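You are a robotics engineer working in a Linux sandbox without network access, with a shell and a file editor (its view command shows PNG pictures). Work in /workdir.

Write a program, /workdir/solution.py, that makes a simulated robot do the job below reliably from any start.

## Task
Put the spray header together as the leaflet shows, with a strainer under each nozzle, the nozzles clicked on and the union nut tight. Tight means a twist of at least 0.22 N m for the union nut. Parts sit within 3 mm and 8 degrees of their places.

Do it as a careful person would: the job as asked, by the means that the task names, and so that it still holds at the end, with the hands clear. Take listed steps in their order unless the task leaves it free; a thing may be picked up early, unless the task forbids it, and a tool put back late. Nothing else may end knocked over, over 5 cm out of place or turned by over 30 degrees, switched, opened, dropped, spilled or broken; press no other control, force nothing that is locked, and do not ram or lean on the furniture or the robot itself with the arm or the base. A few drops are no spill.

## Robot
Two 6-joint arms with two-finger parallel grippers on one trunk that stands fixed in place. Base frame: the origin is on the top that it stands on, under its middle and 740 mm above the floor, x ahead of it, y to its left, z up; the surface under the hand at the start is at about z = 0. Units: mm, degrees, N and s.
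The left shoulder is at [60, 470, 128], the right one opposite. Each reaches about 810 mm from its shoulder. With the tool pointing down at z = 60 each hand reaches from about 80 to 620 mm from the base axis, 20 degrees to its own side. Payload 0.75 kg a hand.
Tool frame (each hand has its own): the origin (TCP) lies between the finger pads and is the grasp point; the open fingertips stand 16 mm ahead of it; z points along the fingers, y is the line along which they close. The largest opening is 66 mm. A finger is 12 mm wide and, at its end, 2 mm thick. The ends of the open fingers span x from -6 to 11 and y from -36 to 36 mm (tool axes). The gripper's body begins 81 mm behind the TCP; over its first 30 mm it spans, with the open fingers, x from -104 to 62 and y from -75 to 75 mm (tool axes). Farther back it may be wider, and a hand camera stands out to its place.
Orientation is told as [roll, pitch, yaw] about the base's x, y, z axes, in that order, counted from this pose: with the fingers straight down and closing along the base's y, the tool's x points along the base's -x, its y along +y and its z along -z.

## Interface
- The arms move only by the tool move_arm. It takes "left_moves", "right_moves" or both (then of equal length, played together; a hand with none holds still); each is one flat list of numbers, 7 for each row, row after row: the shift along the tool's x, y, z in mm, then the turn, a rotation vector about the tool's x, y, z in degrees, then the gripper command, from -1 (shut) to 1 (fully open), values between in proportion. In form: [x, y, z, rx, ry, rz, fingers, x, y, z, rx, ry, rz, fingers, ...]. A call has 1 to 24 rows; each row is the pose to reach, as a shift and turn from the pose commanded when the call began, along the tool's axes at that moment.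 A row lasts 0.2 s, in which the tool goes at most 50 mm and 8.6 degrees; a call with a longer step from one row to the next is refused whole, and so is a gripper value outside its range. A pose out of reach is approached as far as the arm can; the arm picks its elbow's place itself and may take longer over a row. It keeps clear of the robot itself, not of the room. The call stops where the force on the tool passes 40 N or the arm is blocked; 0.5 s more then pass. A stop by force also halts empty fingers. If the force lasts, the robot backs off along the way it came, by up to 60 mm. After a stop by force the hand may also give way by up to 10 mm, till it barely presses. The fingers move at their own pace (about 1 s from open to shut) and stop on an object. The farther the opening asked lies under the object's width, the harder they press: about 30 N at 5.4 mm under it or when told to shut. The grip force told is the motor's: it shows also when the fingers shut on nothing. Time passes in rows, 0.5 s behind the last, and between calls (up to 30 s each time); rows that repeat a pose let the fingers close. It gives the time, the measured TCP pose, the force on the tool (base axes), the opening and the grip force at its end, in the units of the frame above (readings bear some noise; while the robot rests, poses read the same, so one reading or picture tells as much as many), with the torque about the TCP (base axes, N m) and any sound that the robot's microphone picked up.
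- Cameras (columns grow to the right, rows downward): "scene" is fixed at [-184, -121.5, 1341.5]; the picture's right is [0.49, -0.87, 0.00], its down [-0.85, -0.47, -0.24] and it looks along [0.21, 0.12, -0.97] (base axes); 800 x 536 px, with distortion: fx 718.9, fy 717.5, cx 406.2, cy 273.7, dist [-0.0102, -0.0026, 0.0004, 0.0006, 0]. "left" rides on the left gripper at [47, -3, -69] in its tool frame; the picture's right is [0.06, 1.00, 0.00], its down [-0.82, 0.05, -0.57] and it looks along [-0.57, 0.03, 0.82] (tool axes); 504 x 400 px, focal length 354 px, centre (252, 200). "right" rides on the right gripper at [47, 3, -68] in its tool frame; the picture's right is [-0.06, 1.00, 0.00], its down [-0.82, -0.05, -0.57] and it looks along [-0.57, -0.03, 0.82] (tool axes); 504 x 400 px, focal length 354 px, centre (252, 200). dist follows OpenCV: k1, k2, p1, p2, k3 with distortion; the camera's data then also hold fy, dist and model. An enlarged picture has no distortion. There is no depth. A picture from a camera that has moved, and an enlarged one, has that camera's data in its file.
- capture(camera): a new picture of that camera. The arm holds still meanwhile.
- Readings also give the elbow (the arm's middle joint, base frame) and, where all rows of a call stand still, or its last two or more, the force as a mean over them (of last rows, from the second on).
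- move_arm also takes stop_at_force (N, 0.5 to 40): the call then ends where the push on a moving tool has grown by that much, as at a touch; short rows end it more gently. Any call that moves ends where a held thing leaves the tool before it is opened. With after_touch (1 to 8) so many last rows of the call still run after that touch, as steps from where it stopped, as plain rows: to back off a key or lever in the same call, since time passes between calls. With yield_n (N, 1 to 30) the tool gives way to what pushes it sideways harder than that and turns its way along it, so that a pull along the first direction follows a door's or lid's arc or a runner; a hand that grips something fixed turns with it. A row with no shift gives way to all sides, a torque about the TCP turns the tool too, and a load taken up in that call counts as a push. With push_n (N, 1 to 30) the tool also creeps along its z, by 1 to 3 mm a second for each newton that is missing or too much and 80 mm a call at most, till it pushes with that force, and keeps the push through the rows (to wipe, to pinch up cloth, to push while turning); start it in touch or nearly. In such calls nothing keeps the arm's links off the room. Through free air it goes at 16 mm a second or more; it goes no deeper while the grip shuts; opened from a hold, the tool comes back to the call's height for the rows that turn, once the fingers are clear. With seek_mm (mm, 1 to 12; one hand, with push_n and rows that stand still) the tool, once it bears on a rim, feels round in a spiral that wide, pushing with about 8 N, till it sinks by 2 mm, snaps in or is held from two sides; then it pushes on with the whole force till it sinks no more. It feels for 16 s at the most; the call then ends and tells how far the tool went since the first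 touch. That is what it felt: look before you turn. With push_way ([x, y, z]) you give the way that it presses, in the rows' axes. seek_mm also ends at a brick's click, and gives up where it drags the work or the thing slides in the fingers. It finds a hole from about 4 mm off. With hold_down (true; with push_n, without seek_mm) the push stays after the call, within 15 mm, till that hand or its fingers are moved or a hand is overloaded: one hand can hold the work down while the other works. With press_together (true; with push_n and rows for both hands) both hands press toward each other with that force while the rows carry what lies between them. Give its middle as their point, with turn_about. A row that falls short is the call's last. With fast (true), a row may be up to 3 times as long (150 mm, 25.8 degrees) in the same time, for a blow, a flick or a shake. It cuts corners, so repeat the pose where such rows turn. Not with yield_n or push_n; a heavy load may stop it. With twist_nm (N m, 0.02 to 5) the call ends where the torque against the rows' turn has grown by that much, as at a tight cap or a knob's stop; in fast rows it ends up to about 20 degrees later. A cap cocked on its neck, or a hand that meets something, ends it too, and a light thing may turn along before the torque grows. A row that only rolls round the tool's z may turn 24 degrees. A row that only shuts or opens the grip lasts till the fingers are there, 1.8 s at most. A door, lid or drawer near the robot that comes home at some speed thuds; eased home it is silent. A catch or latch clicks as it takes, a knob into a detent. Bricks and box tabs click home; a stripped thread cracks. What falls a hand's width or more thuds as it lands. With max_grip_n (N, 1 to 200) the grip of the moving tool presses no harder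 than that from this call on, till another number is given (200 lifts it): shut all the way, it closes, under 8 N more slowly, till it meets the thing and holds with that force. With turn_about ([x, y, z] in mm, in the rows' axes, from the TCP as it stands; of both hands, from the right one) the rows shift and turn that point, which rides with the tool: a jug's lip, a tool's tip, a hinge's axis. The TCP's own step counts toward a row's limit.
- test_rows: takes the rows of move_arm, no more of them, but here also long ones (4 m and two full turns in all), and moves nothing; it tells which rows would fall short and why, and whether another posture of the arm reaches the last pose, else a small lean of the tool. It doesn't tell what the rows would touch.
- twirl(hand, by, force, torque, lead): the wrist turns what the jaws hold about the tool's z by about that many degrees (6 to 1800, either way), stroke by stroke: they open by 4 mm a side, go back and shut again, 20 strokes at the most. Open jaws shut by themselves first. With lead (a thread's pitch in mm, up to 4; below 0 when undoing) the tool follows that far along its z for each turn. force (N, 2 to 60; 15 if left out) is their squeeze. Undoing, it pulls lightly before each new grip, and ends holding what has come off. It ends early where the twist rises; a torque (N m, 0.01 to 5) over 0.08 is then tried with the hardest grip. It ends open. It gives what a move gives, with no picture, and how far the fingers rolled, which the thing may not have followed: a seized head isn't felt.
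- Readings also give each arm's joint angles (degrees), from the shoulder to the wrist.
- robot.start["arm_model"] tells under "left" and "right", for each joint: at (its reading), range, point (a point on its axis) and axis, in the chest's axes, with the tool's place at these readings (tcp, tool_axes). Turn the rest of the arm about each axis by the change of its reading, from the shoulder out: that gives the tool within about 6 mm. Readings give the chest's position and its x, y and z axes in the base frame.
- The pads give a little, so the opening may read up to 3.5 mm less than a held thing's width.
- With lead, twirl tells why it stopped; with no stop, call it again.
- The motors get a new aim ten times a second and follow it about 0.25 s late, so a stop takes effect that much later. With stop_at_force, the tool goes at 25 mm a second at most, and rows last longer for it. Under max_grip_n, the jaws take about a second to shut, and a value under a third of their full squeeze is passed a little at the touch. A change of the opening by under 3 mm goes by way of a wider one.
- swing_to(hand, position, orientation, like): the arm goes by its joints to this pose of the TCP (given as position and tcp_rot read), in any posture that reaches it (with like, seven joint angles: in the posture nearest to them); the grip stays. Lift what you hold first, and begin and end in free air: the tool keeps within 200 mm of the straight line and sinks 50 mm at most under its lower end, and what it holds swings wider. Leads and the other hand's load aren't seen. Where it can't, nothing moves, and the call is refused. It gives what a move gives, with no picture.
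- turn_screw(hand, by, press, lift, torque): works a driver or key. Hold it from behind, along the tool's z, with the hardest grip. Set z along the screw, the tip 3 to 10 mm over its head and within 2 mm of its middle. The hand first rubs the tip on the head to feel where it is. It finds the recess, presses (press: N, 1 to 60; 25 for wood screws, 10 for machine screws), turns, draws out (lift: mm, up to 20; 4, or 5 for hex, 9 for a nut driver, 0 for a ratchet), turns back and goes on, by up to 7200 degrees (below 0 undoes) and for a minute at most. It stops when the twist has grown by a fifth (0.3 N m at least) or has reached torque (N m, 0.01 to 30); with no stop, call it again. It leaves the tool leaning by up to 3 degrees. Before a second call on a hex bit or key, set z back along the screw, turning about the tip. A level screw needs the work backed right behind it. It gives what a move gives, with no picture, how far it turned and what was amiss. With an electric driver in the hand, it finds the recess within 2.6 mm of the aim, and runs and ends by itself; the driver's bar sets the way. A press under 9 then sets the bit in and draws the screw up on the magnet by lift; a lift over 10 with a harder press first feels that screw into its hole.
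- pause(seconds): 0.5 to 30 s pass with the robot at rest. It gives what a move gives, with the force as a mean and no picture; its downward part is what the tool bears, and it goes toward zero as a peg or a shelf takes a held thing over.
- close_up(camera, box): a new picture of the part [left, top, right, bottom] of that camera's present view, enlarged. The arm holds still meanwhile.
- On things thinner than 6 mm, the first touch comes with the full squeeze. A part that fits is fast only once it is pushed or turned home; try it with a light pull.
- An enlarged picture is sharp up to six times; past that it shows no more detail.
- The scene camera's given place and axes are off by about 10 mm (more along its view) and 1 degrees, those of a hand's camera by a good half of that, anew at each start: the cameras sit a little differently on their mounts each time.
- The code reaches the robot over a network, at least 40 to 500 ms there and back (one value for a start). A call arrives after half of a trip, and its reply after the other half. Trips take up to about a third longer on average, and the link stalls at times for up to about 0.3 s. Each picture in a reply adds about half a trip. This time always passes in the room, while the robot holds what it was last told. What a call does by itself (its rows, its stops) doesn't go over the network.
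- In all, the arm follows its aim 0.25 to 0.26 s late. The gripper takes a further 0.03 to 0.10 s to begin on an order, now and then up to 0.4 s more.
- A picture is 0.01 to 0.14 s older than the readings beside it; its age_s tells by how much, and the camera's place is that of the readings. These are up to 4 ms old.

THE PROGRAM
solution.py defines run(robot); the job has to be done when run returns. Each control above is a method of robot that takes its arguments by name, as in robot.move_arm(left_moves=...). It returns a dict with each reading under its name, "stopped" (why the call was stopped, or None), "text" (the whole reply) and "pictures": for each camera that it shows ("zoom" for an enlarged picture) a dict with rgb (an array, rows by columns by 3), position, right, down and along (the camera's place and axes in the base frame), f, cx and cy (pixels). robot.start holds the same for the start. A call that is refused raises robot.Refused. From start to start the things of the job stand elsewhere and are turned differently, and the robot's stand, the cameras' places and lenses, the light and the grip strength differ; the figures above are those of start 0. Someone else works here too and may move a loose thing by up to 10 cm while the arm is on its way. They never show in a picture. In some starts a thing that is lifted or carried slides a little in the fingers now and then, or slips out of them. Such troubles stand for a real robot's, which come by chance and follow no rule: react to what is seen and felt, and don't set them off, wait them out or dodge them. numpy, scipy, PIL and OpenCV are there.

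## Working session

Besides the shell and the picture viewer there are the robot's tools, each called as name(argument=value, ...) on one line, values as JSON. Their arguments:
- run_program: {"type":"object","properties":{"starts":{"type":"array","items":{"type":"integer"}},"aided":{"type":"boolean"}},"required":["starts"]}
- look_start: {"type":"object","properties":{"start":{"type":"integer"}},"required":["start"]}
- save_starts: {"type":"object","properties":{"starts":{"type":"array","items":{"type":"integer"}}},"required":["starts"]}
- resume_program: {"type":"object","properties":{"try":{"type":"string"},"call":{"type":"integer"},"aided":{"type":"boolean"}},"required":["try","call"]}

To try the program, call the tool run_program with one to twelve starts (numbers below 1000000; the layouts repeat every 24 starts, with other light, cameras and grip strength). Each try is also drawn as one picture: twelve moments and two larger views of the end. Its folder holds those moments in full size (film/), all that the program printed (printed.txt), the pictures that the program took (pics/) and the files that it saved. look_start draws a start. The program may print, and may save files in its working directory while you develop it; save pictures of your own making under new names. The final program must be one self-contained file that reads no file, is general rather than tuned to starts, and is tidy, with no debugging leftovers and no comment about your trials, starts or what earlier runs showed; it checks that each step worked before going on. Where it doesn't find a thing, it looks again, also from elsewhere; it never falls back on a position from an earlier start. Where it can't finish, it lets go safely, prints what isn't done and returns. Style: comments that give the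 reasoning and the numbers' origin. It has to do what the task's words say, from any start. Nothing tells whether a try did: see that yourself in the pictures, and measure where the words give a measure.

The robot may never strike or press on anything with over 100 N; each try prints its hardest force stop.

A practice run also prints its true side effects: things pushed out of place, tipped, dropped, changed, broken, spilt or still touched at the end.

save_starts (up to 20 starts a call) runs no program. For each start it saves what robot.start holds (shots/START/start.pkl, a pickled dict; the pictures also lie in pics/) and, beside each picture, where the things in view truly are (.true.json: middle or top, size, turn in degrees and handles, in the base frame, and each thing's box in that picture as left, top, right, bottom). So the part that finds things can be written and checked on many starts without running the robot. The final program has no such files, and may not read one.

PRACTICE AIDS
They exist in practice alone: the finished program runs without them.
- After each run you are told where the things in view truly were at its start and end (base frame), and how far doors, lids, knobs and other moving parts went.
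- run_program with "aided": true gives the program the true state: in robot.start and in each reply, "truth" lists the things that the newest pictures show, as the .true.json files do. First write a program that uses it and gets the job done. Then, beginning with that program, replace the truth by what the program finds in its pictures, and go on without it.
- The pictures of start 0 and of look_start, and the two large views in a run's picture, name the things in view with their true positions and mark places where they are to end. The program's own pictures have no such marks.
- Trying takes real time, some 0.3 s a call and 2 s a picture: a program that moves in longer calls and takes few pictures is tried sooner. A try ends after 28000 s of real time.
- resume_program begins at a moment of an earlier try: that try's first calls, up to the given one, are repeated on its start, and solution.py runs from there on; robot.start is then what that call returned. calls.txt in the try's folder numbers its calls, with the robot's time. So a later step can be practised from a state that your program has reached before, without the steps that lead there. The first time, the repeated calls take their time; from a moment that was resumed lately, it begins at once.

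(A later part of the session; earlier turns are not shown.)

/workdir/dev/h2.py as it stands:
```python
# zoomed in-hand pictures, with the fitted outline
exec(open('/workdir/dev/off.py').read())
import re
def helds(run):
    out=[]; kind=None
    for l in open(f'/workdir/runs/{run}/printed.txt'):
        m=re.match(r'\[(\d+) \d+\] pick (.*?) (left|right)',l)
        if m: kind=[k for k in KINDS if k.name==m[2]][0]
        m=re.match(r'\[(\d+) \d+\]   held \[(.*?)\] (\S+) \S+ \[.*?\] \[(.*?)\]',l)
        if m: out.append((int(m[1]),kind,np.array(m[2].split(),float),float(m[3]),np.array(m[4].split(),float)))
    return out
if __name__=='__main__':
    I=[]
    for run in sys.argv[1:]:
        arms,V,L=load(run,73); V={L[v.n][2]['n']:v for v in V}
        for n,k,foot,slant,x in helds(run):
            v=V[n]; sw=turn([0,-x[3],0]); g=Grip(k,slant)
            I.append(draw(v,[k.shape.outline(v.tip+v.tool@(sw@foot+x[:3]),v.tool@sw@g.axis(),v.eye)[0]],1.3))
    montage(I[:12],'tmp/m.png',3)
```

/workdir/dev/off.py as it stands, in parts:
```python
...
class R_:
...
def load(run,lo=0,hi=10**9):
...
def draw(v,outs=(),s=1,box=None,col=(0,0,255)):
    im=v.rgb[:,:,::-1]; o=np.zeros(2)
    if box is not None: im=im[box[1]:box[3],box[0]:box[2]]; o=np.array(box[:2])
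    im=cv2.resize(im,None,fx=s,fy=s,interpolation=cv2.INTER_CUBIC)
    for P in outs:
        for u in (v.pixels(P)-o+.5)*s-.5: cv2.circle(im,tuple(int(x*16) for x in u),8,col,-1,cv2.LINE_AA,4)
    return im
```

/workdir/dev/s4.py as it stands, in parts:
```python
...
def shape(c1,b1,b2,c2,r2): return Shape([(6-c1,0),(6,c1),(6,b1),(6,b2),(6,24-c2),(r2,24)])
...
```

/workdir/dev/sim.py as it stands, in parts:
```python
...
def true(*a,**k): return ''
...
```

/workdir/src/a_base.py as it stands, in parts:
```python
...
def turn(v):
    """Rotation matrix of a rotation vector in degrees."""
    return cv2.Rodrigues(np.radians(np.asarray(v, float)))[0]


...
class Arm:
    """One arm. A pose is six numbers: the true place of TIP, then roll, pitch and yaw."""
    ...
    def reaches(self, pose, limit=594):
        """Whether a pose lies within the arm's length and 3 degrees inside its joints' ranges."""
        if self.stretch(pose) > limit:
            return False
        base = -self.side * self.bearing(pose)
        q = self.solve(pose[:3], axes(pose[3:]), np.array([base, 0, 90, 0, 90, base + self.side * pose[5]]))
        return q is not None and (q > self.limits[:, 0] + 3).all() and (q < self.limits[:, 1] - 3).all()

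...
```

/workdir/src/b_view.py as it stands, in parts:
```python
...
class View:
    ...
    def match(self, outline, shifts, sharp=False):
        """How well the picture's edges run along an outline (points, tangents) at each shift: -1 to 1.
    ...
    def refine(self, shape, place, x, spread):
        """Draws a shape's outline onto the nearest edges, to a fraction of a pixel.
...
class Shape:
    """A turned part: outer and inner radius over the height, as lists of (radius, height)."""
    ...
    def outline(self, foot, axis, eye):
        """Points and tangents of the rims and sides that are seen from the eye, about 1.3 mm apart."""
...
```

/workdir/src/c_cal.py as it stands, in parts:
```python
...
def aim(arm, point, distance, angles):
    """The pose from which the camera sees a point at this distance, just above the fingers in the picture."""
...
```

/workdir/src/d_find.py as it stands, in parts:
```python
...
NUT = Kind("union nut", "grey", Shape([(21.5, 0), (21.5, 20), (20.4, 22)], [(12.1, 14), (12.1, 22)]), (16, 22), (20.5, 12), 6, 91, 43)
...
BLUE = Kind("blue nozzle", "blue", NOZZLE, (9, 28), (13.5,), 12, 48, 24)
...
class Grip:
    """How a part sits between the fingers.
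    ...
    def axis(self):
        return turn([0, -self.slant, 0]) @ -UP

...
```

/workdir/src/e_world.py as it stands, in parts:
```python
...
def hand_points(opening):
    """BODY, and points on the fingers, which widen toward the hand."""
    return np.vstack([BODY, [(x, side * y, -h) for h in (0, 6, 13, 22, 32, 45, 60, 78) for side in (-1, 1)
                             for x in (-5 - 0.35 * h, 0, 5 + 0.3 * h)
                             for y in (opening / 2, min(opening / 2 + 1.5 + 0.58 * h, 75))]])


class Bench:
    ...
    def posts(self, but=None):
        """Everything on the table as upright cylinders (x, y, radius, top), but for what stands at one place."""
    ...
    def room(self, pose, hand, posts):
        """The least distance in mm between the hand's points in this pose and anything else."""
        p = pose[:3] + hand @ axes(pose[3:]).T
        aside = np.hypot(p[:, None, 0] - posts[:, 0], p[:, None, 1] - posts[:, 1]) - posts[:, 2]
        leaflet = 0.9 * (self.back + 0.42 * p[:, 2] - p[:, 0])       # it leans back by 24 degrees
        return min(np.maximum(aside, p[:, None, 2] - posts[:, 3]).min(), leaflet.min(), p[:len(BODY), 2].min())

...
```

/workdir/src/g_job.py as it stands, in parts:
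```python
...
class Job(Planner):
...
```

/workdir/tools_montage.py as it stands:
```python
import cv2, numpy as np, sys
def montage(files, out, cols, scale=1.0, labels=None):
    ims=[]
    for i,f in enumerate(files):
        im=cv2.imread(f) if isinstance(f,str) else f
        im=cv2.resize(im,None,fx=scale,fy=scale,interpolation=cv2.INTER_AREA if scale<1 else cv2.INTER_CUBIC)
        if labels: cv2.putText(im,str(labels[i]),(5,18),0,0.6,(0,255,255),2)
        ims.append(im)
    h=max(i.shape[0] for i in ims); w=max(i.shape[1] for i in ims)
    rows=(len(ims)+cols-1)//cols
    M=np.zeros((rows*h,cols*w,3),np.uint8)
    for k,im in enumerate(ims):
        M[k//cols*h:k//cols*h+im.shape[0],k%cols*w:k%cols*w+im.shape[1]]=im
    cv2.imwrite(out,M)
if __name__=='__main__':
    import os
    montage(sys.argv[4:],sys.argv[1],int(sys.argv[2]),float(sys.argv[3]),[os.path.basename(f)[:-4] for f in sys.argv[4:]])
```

resume_program(try="028_start8", call=598, aided=true)

```text
start 8: the program ran to its end; ended at 1034 s after 18 calls; force stops 0; side effects: none; picture: runs/031_start8/film.png
truly, at the start (base frame, mm): spray header middle [203.0, 102.0, 20.0], turned -109.0 degrees; jet strainer middle [234.0, 359.0, 16.0], turned 103.0 degrees; jet strainer middle [277.0, 368.0, 16.0], turned 103.0 degrees; jet strainer middle [320.0, 378.0, 16.0], turned 103.0 degrees; jet strainer middle [363.0, 387.0, 16.0], turned 103.0 degrees; jet strainer middle [244.0, 316.0, 16.0], turned 103.0 degrees; jet strainer middle [287.0, 325.0, 16.0], turned 103.0 degrees; jet strainer middle [330.0, 335.0, 16.0], turned 103.0 degrees; jet strainer middle [373.0, 345.0, 16.0], turned 103.0 degrees; flow restrictor middle [329.0, 179.0, 14.0], turned 98.0 degrees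; sealing washer middle [346.0, 111.0, 4.0], turned 89.0 degrees; hose tail middle [343.0, 59.0, 22.0], turned 78.0 degrees; blue nozzle middle [322.0, -158.0, 17.0], turned 107.0 degrees; blue nozzle middle [121.0, -265.0, 17.0], turned 108.0 degrees; red nozzle middle [132.0, -187.0, 17.0], turned 63.0 degrees; blue nozzle middle [205.0, -214.0, 17.0], turned 63.0 degrees
truly, at the end (base frame, mm): spray header middle [203.0, 102.0, 20.0], turned -109.0 degrees; jet strainer middle [282.0, 200.0, 36.0], turned 137.0 degrees; jet strainer middle [203.0, 227.0, 36.0], turned -137.0 degrees; jet strainer middle [203.0, -22.0, 36.0], turned 69.0 degrees; jet strainer middle [124.0, 6.0, 36.0], turned 55.0 degrees; hose tail middle [203.0, 102.0, 70.0], turned 97.0 degrees; blue nozzle middle [184.0, 174.0, 43.0], turned 136.0 degrees; blue nozzle middle [223.0, 29.0, 42.0], turned 157.0 degrees; red nozzle middle [163.0, -96.0, 17.0], turned 85.0 degrees; red nozzle middle [132.0, -187.0, 17.0], turned 63.0 degrees; blue nozzle middle [265.0, 149.0, 46.0], turned -120.0 degrees; red nozzle middle [271.0, -122.0, 17.0], turned 107.0 degrees; union nut middle [203.0, 102.0, 53.0], turned 98.0 degrees; spray header leaflet middle [485.0, -15.0, 133.0], turned -87.0 degrees; strainer block middle [291.0, 359.0, 7.0], turned -77.0 degrees
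[601 0] [('blue nozzle', [223.0, 29.0, 42.0], 7, [23.0, 61.0], 157.0)]
[613 1032] click 2 2.2 True
[614 1033] [('blue nozzle', [223.0, 29.0, 42.0], 7, [23.0, 61.0], 157.0)]
[616 1033] [('blue nozzle', [223.0, 29.0, 42.0], 7, [23.0, 61.0], 157.0)]
```

```bash
cd /workdir && export OMP_NUM_THREADS=1 OPENBLAS_NUM_THREADS=1; cat > dev/h3.py <<'E'
exec(open('/workdir/dev/h2.py').read().split("if __name__")[0])
I=[]
for run,ns in (('028_start8',(170,526,553)),('028_start5',(157,455))):
    arms,V,L=load(run,73); V={L[v.n][2]['n']:v for v in V}
    for n,k,foot,slant,x in helds(run):
        if (k is NUT) or (k is BLUE and len(I)<6 and n>500 and n<560):
            v=V[n]; sw=turn([0,-x[3],0]); g=Grip(k,slant)
            I.append(draw(v,[k.shape.outline(v.tip+v.tool@(sw@foot+x[:3]),v.tool@sw@g.axis(),v.eye)[0]],1.3,col=(0,255,0)))
    if run[-1]=='8':
        for n in (191,744): I.append(draw(V[n],[],2.6,(126,0,378,200)))
montage(I[:9],'tmp/m.png',3)
E
rm -f tmp/m.png; python3 dev/h3.py
```

```text
(no output)
```

View /workdir/tmp/m.png

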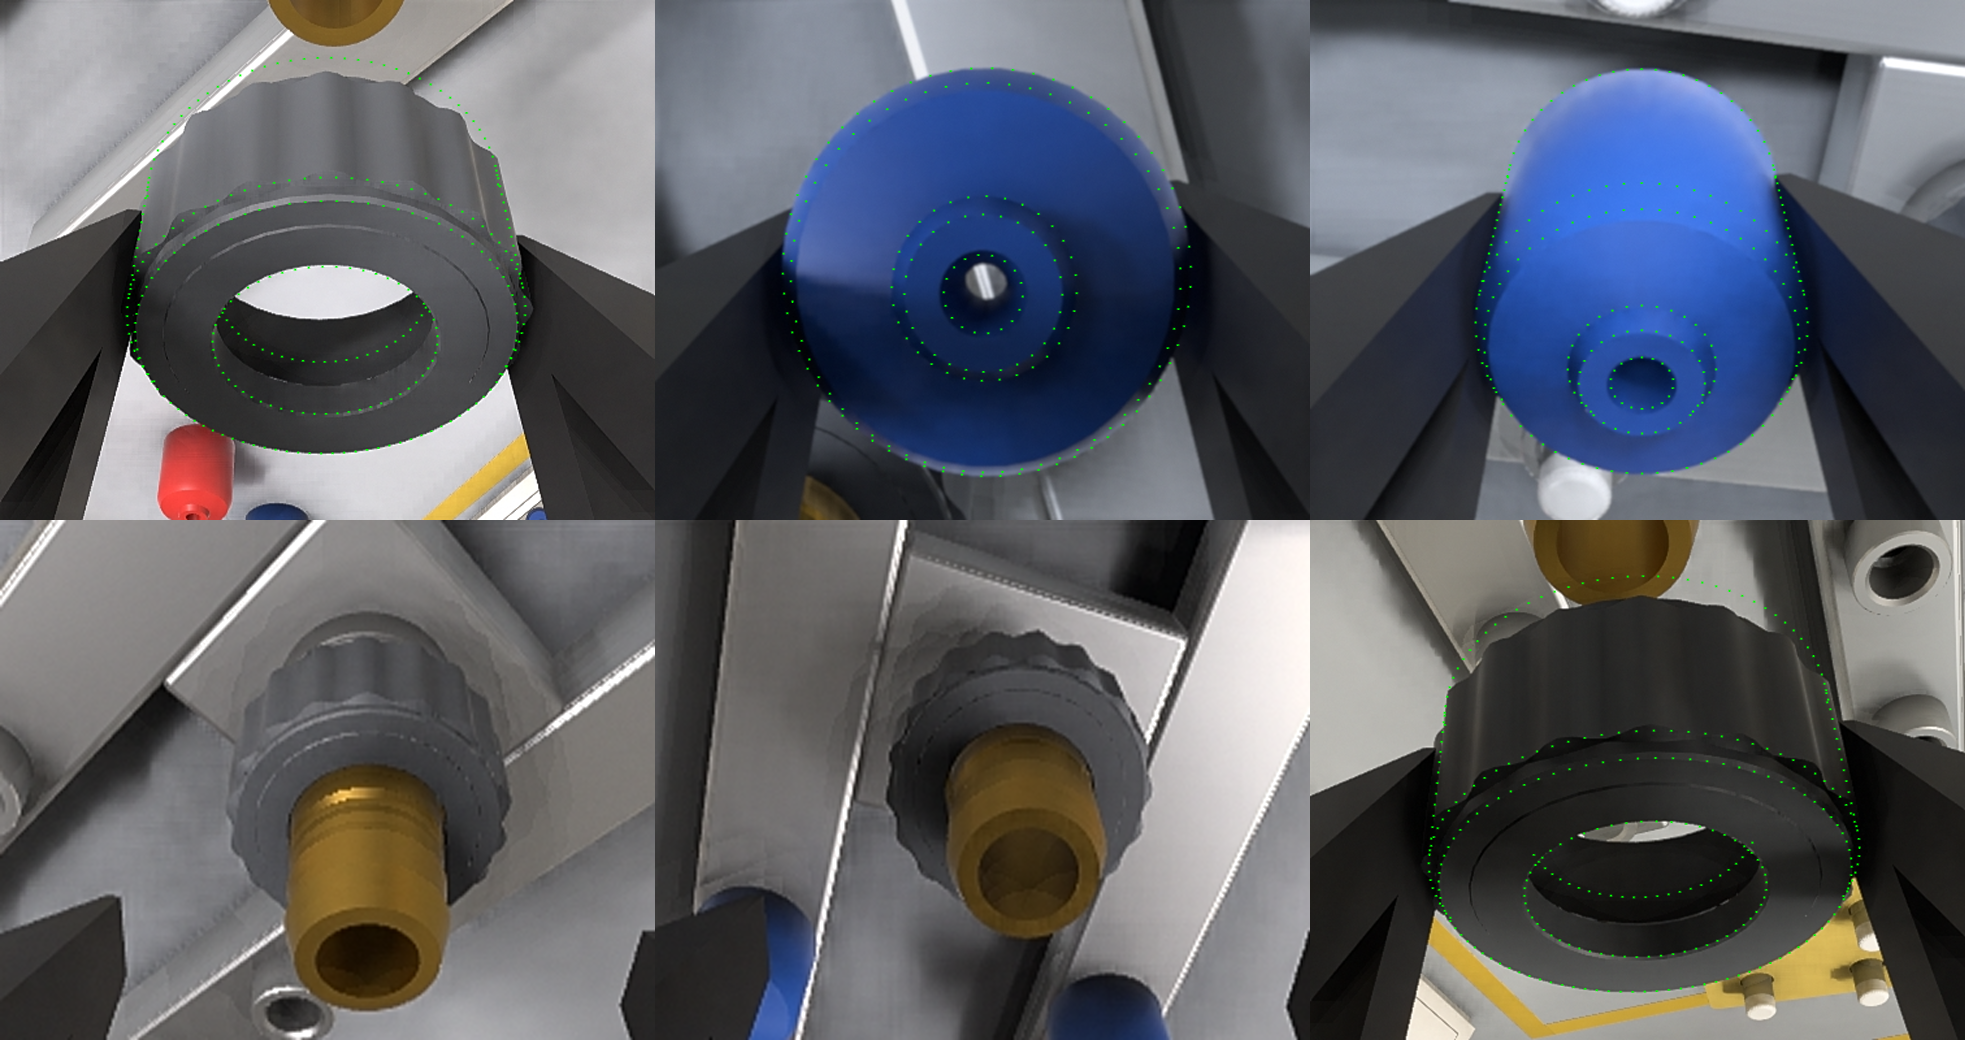

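```bash
cd /workdir && export OMP_NUM_THREADS=1 OPENBLAS_NUM_THREADS=1; python3 - <<'E'
import pickle
L=pickle.load(open('runs/028_start8/log.pkl','rb')); S={}
for nm,k,o in L:
    for t in o.get('truth') or []: S.setdefault(t['name'],(t['size'],t['foot_top_z'],t['centre']))
for k,v in S.items(): print(k,v)
E
cat > dev/h4.py <<'E'
exec(open('/workdir/dev/h2.py').read().split("if __name__")[0])
which=sys.argv[1]; D=[]
for run in ('028_start8','028_start5','028_start0','028_start4'):
    arms,V,L=load(run,73); V={L[v.n][2]['n']:v for v in V}
    D+=[(V[n],k,foot,slant,x) for n,k,foot,slant,x in helds(run) if which in k.name]
if which=='nut':
    mk=lambda p:Shape([(p[0],0),(p[0],p[1]),(p[2],20)],[(p[3],p[4]),(p[3],20)],rims=[(p[0],0),(p[2],20),(p[3],p[4]),(p[3],20),(p[5],20)]); P=np.array([21.2,18,20.4,12,15.5,17.3])
else:
    D=D[::3]; mk=lambda p:Shape([(14,0),(14,p[0]),(p[1],p[2]),(p[3],p[4]),(p[5],33)],[(p[6],33)],rims=[(14,0),(p[1],p[2]),(p[3],p[4]),(p[5],33),(p[6],33)]); P=np.array([26,12.4,28.8,5.7,31.3,5,2.6])
def place(d):
    v,k,foot,slant,_=d; g=Grip(k,slant)
    return lambda x:(v.tip+v.tool@(turn([0,-x[3],0])@foot+x[:3]),v.tool@turn([0,-x[3],0])@g.axis())
X=[d[4].copy() for d in D]
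if which=='nut':
    X=[x+np.r_[2*Grip(d[1],d[3]).axis(),0] for x,d in zip(X,D)]
def score(P,sharp=True): s=mk(P); return np.array([d[0].match(s.outline(*place(d)(x),d[0].eye),np.zeros((1,3)),sharp)[0] for d,x in zip(D,X)])
for it in range(6):
    s=mk(P); X=[d[0].refine(s,place(d),x,np.array([5,.5,5,5])) for d,x in zip(D,X)]
    for i in range(len(P)):
        c=[P+np.eye(len(P))[i]*t for t in np.arange(-6,7)*(.15 if it<3 else .05)]; P=max(c,key=lambda p:score(p).sum())
    print(P,score(P,False))
print(np.array(X)); s=mk(P)
montage([draw(d[0],[s.outline(*place(d)(x),d[0].eye)[0]],1.3,col=(0,255,0)) for d,x in list(zip(D,X))[:3]],f'tmp/{which}.png',3)
E
(python3 dev/h4.py nut > tmp/a.txt & python3 dev/h4.py nozzle > tmp/b.txt; wait); cat tmp/a.txt tmp/b.txt; python3 -c "
import cv2,numpy as np; cv2.imwrite('tmp/m.png',np.vstack([cv2.imread('tmp/nut.png'),cv2.imread('tmp/nozzle.png')]))"
```

```text
spray header ([280.0, 114.0, 40.0], [0.0, 40.0], [203.0, 102.0, 20.0])
jet strainer ([12.0, 12.0, 24.0], [4.0, 28.0], [234.0, 359.0, 16.0])
flow restrictor ([16.0, 16.0, 28.0], [0.0, 28.0], [329.0, 179.0, 14.0])
sealing washer ([30.0, 30.0, 8.0], [0.0, 8.0], [346.0, 111.0, 4.0])
hose tail ([30.0, 30.0, 43.0], [0.0, 43.0], [343.0, 59.0, 22.0])
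blue nozzle ([28.0, 28.0, 33.0], [0.0, 33.0], [322.0, -158.0, 17.0])
red nozzle ([28.0, 28.0, 33.0], [0.0, 33.0], [132.0, -187.0, 17.0])
[20.75 17.1  20.4  12.15 15.5  17.3 ] [0.62 0.65 0.66]
[20.75 16.8  20.4  12.15 15.5  17.6 ] [0.63 0.69 0.71]
[20.75 17.1  20.4  12.15 15.5  17.6 ] [0.64 0.7  0.71]
[20.85 16.8  20.4  12.2  15.5  17.6 ] [0.64 0.7  0.72]
[20.85 17.1  20.4  12.2  15.5  17.6 ] [0.64 0.69 0.72]
[20.85 17.1  20.4  12.2  15.5  17.6 ] [0.64 0.69 0.72]
[[-2.21  0.2   4.01 -1.96]
 [-2.29  0.31  1.32  0.31]
 [-2.37  0.25 -1.29  0.14]]
[25.4  12.4  28.8   4.8  32.2   5.    2.75] [0.8  0.77 0.83 0.73 0.81 0.67 0.83 0.85]
[25.4  12.4  28.8   3.9  31.9   5.    2.75] [0.8  0.83 0.9  0.79 0.85 0.73 0.87 0.88]
[25.4  12.4  28.8   3.9  31.9   5.    2.75] [0.8  0.84 0.9  0.79 0.85 0.73 0.87 0.88]
[25.4  12.4  28.8   3.85 31.9   4.95  2.75] [0.81 0.84 0.89 0.8  0.85 0.73 0.86 0.91]
[25.35 12.4  28.8   3.85 31.9   4.95  2.75] [0.81 0.84 0.89 0.79 0.85 0.73 0.86 0.91]
[25.35 12.4  28.8   3.8  31.9   4.95  2.75] [0.81 0.84 0.89 0.79 0.85 0.73 0.86 0.91]
[[-1.59 -0.07  0.36  0.82]
 [-2.23 -0.08  0.25  0.35]
 [ 0.83  0.08 -2.26  1.21]
 [ 1.83  0.19 -2.92  0.79]
 [ 0.08  0.28 -1.58  0.93]
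 [ 1.    0.14 -3.68  1.32]
 [-0.52 -0.11 -0.87  0.6 ]
 [-0.64 -0.1  -0.55  0.44]]
```

View /workdir/tmp/m.png

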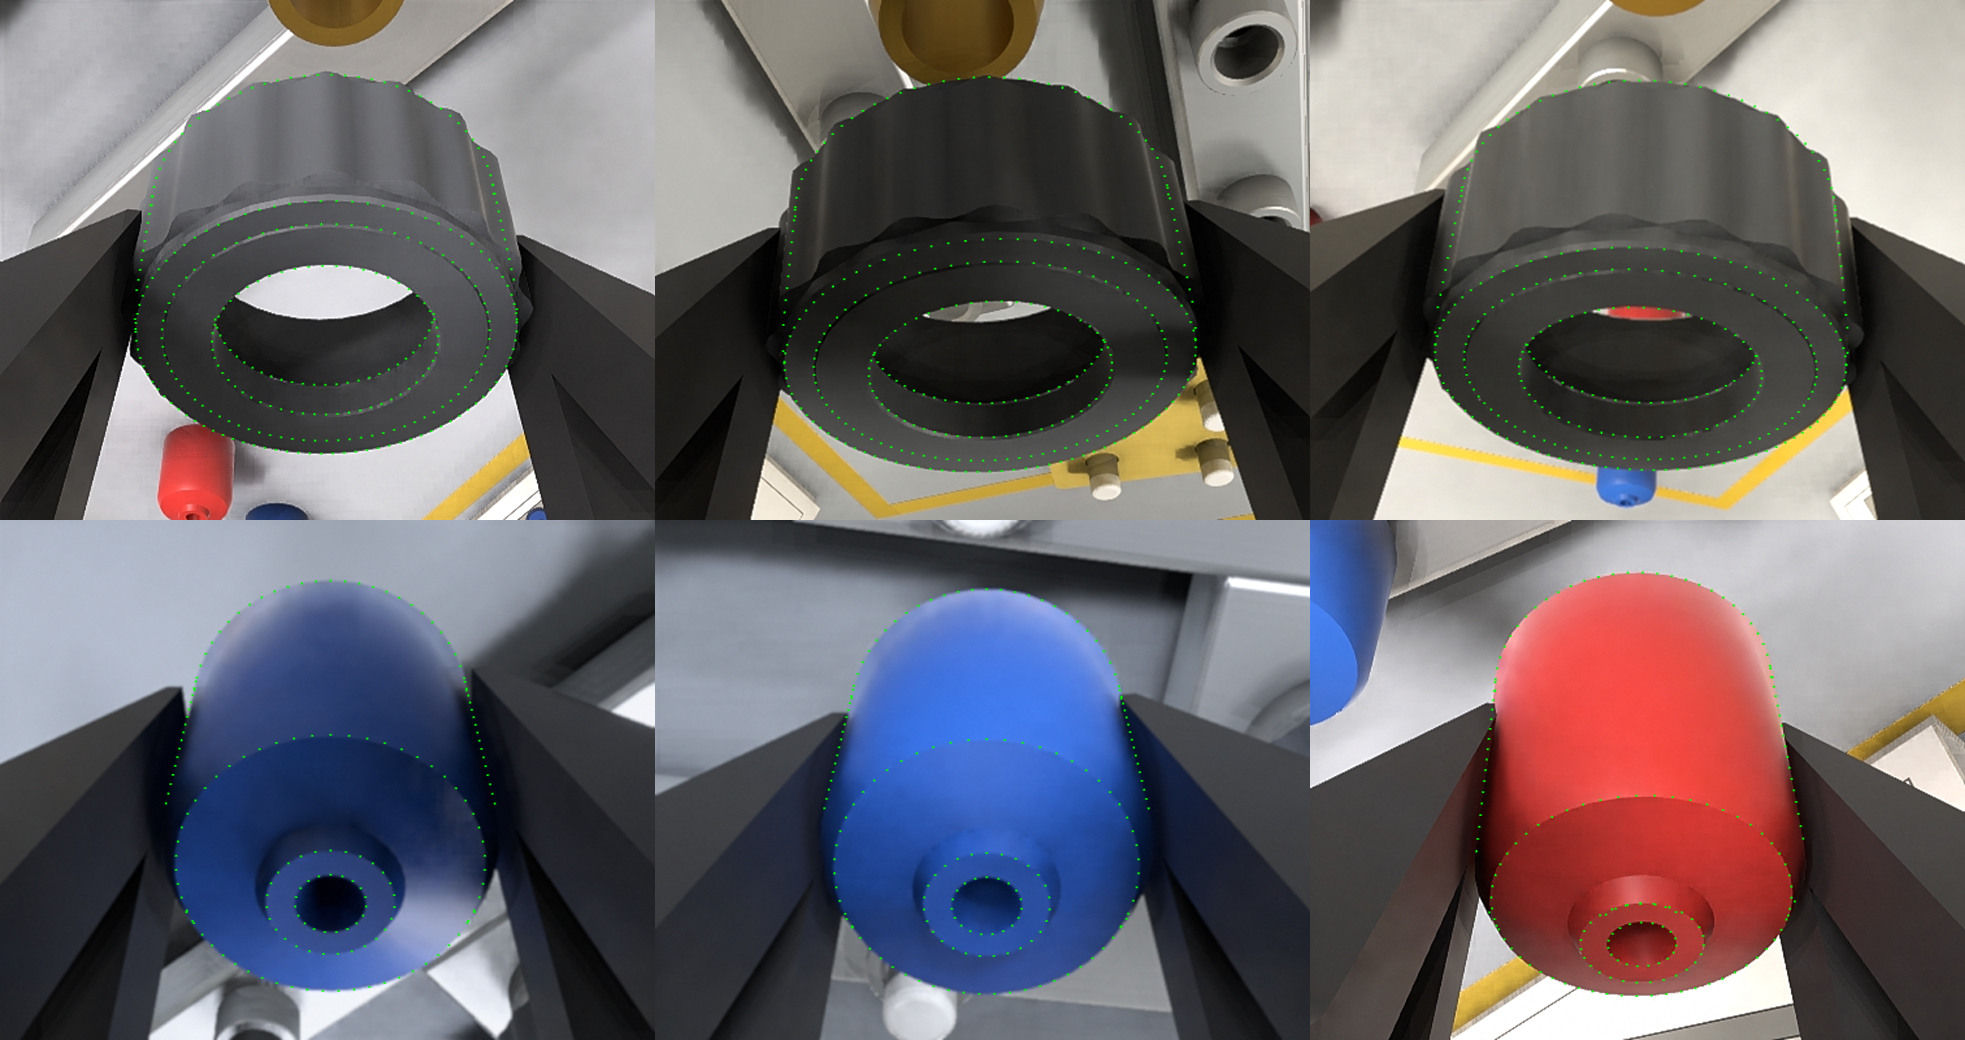

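```bash
cd /workdir && python3 - <<'E'
import glob,json,pickle,numpy as np,collections
S=collections.defaultdict(list)
for f in glob.glob('shots/pics/*.true.json')+glob.glob('shots/*/*.true.json'):
    d=json.load(open(f)); d=d if isinstance(d,list) else d.get('things',d)
    for t in d: S[t['name']].append((*t['centre'],*t['size'],t['foot_top_z'][1] if 'foot_top_z' in t else -1))
for k,v in S.items():
    v=np.array(v); print(f'{k:24}',len(v),'x',v[:,0].min(),v[:,0].max(),'y',v[:,1].min(),v[:,1].max(),'size',v[0,3:6],'top',v[:,6].max())
E
cat dev/sim.py
```

```text
# kinematic dry run of the planner on the saved layouts
exec(open('/workdir/dev/off.py').read())
import json,time
def note(*a): pass
def true(*a,**k): return ''
class FV:
    pass
W={}
def drive(self,track,opening=None,**o):
    if opening is not None: self.opening=opening
    b=W['b']
    for q in track[::2]+track[-1:]:
        self.q=q; p=self.pose()
        if p[2]>70 or len(track)>6:
            r=b.room(p,hand_points(min(self.opening or 25,66)),b.posts(W.get('but')))
            if r<W['room'][0]: W['room']=(round(r,1),self.hand,p.round())
    W['rows']+=len(track); W['calls']+=1+len(track)//22
    self.width=W['w'] if self.opening==0 else self.opening
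Arm.drive=drive; Arm.look=lambda s,box=None: FV()
def press(s,home,*a): s.move(home); return 0,True
Arm.press=press; Grip.measure=lambda *a: None
def examine(v,k,foot,half): return foot,1
def bare(*a): return True
Bench.sight=lambda s,v,k,half,level=None:(mouths(s.header)[k],1)
Job.tighten=lambda s: s.fast.add(8)
op=Job.pick
def pick(s,arm,grip,pose,part):
    W['w']=part.kind.width-1; W['log'].append(part.kind.name[0]+arm.hand[0].upper()+(str(grip.slant) if grip.slant else '')); W['but']=part.foot; op(s,arm,grip,pose,part)
Job.pick=pick
pu=Job.put
def put(s,arm,k=None): pu(s,arm,k); W['log'].append('>(%d,%d)'%tuple(s.parts[-1].foot[:2]))
Job.put=put
N={'flow restrictor':RESTRICTOR,'sealing washer':WASHER,'hose tail':TAIL,'union nut':NUT,'jet strainer':STRAINER,'blue nozzle':BLUE,'red nozzle':RED}
def layout(n):
    r=R_(); r.start=pickle.load(open(f'/workdir/shots/{n}/start.pkl','rb')); arms=[Arm(r,h) for h in('left','right')]
    T={(t['name'],tuple(t['centre'])):t for f in glob.glob(f'/workdir/shots/{n}/pics/*.true.json') for t in json.load(open(f))['things']}.values()
    h=[t for t in T if t['name']=='spray header'][0]
    b=Job(arms,np.array([*h['centre'][:2],h['yaw']])); b.relayed=False
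    b.parts=[Part(N[t['name']],at(t['centre'],t['foot_top_z'][0])) for t in T if t['name'] in N]
    b.back=max([360]+[p.foot[0]+p.kind.shape.radius+15 for p in b.parts]); return b
if __name__=='__main__':
  for n in map(int,sys.argv[1:]):
    try: b=layout(n)
    except IndexError: print(n,'no header'); continue
    W.update(b=b,room=(99,),rows=0,calls=0,log=[],w=0); t0=time.time(); c=len(b.parts)
    try:
        for a in b.arms: withdraw(a)
        while True:
            step=b.next_step()
            if not step:
                if b.level[8]<4: b.level[8]+=1; continue
                ks=[k for k in range(8) if b.level[k]==0]
                if ks: b.level[ks[0]]=1; continue
                break
            step()
    except Trouble as e: W['log'].append('!!'+str(e))
    print(n,c,' '.join(W['log']),W['room'],W['rows'],W['calls'],round(time.time()-t0),flush=True)
```

```bash
cd /workdir && python3 - <<'E'
import glob,json,pickle,numpy as np,collections
S=collections.defaultdict(list)
for f in glob.glob('shots/[0-9]*/pics/*.true.json'):
    for t in json.load(open(f))['things']: S[t['name']].append((*t['centre'],*t['size'],t['foot_top_z'][1]))
for k,v in S.items():
    v=np.array(v); print(f'{k:24}',len(v),'x',v[:,0].min(),v[:,0].max(),'y',v[:,1].min(),v[:,1].max(),'size',v[0,3:6],'top',v[:,6].max())
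E
python3 - <<'E'
exec(open('/workdir/dev/off.py').read())
r=R_(); r.start=pickle.load(open('/workdir/shots/4/start.pkl','rb')); a=Arm(r,'left'); b=Job([a,Arm(r,'right')],np.array([200,0,90.]))
for x,y,yaw in ((80,0,0),(80,70,0),(80,140,0),(80,70,-90),(80,280,0),(80,420,0),(150,420,0),(290,420,0),(290,0,0),(290,0,-90),(290,200,180),(150,0,0)):
    p=aim(a,np.array([x,y,0]),330,[0,10,yaw]); print(x,y,yaw,p,a.reaches(p),round(b.room(p,hand_points(66),b.posts())))
E
```

```text
spray header             72 x 163.0 237.0 y -113.0 115.0 size [280. 114.  40.] top 40.0
jet strainer             576 x 24.0 377.0 y 111.0 416.0 size [12. 12. 24.] top 28.0
flow restrictor          72 x 269.0 382.0 y -29.0 286.0 size [16. 16. 28.] top 28.0
sealing washer           72 x 262.0 389.0 y -83.0 189.0 size [30. 30.  8.] top 8.0
hose tail                72 x 272.0 364.0 y -150.0 114.0 size [30. 30. 43.] top 43.0
red nozzle               141 x 16.0 332.0 y -328.0 7.0 size [28. 28. 33.] top 33.0
blue nozzle              147 x 27.0 345.0 y -387.0 -52.0 size [28. 28. 33.] top 33.0
80 0 0 [ 54.7   -0.5  233.14   0.    10.     0.  ] True -1
80 70 0 [ 54.7   69.5  233.14   0.    10.     0.  ] True -3
80 140 0 [ 54.7  139.5  233.14   0.    10.     0.  ] True 48
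80 70 -90 [ 79.5   95.3  233.14   0.    10.   -90.  ] True -10
80 280 0 [ 54.7  279.5  233.14   0.    10.     0.  ] True 88
80 420 0 [ 54.7  419.5  233.14   0.    10.     0.  ] True 62
150 420 0 [124.7  419.5  233.14   0.    10.     0.  ] True 62
290 420 0 [264.7  419.5  233.14   0.    10.     0.  ] True 93
290 0 0 [242.75  49.93 233.14   0.    10.     0.  ] True 113
290 0 -90 [261.98  78.62 233.14   0.    10.   -90.  ] True 135
290 200 180 [297.21 175.74 233.14   0.    10.   105.43] True 105
150 0 0 [124.02   4.45 233.14   0.    10.     0.  ] True 65
```

```bash
cd /workdir && grep -E "stroke|pull|tight" runs/02[0-7]*/printed.txt | cut -c6-175 | tail -48; head -c 600 runs/027_start*/calls.txt | head -5
```

```text
023_start0/printed.txt:[180 371] fingers rolled: 491.0 | strokes: 7 65.7 [0.18, 0.02, 0.0] [0.  1.1 1.9]
023_start0/printed.txt:[182 439] fingers rolled: 293.0 | strokes: 4 65.7 [0.15, 0.0, 0.01] [ 1.8 -4.5  1. ]
023_start0/printed.txt:[184 489] fingers rolled: 321.0 | strokes: 4 | stopped: the twist at the wrist rose to the torque asked for 65.6 [-0.17, -0.15, -0.01] [-0.8  2.8 -
027_start4/printed.txt:[209 408]   stroke 274.25 [  -6.21    1.11   -1.73   -0.13    0.22 -274.03] -0.01 41.9 False None
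027_start4/printed.txt:[216 420]   stroke 274.45 [  -5.59    0.28   -1.57    0.08   -0.17 -274.12] 0.02 42.1 False None
027_start4/printed.txt:[223 431]   stroke 274.95 [  -5.95    1.06   -2.28    0.27    0.54 -274.4 ] 0.04 42.1 False None
027_start4/printed.txt:[230 442]   stroke 272.75 [  -6.37    1.15   -2.4    -0.08   -0.37 -272.31] -0.22 42.0 True stopped in row 6 (right hand): the torque grew by the a
027_start4/printed.txt:[232 445]   pull 275.85 0.45
027_start4/printed.txt:[233 446]   pull 278.15 0.6
027_start4/printed.txt:[236 448]   tight 1101.79 36.88 0.52 []
==> runs/027_start0/calls.txt <==
1 1.9 s move_arm
2 4.9 s move_arm
3 8.3 s move_arm
4 8.3 s capture
```

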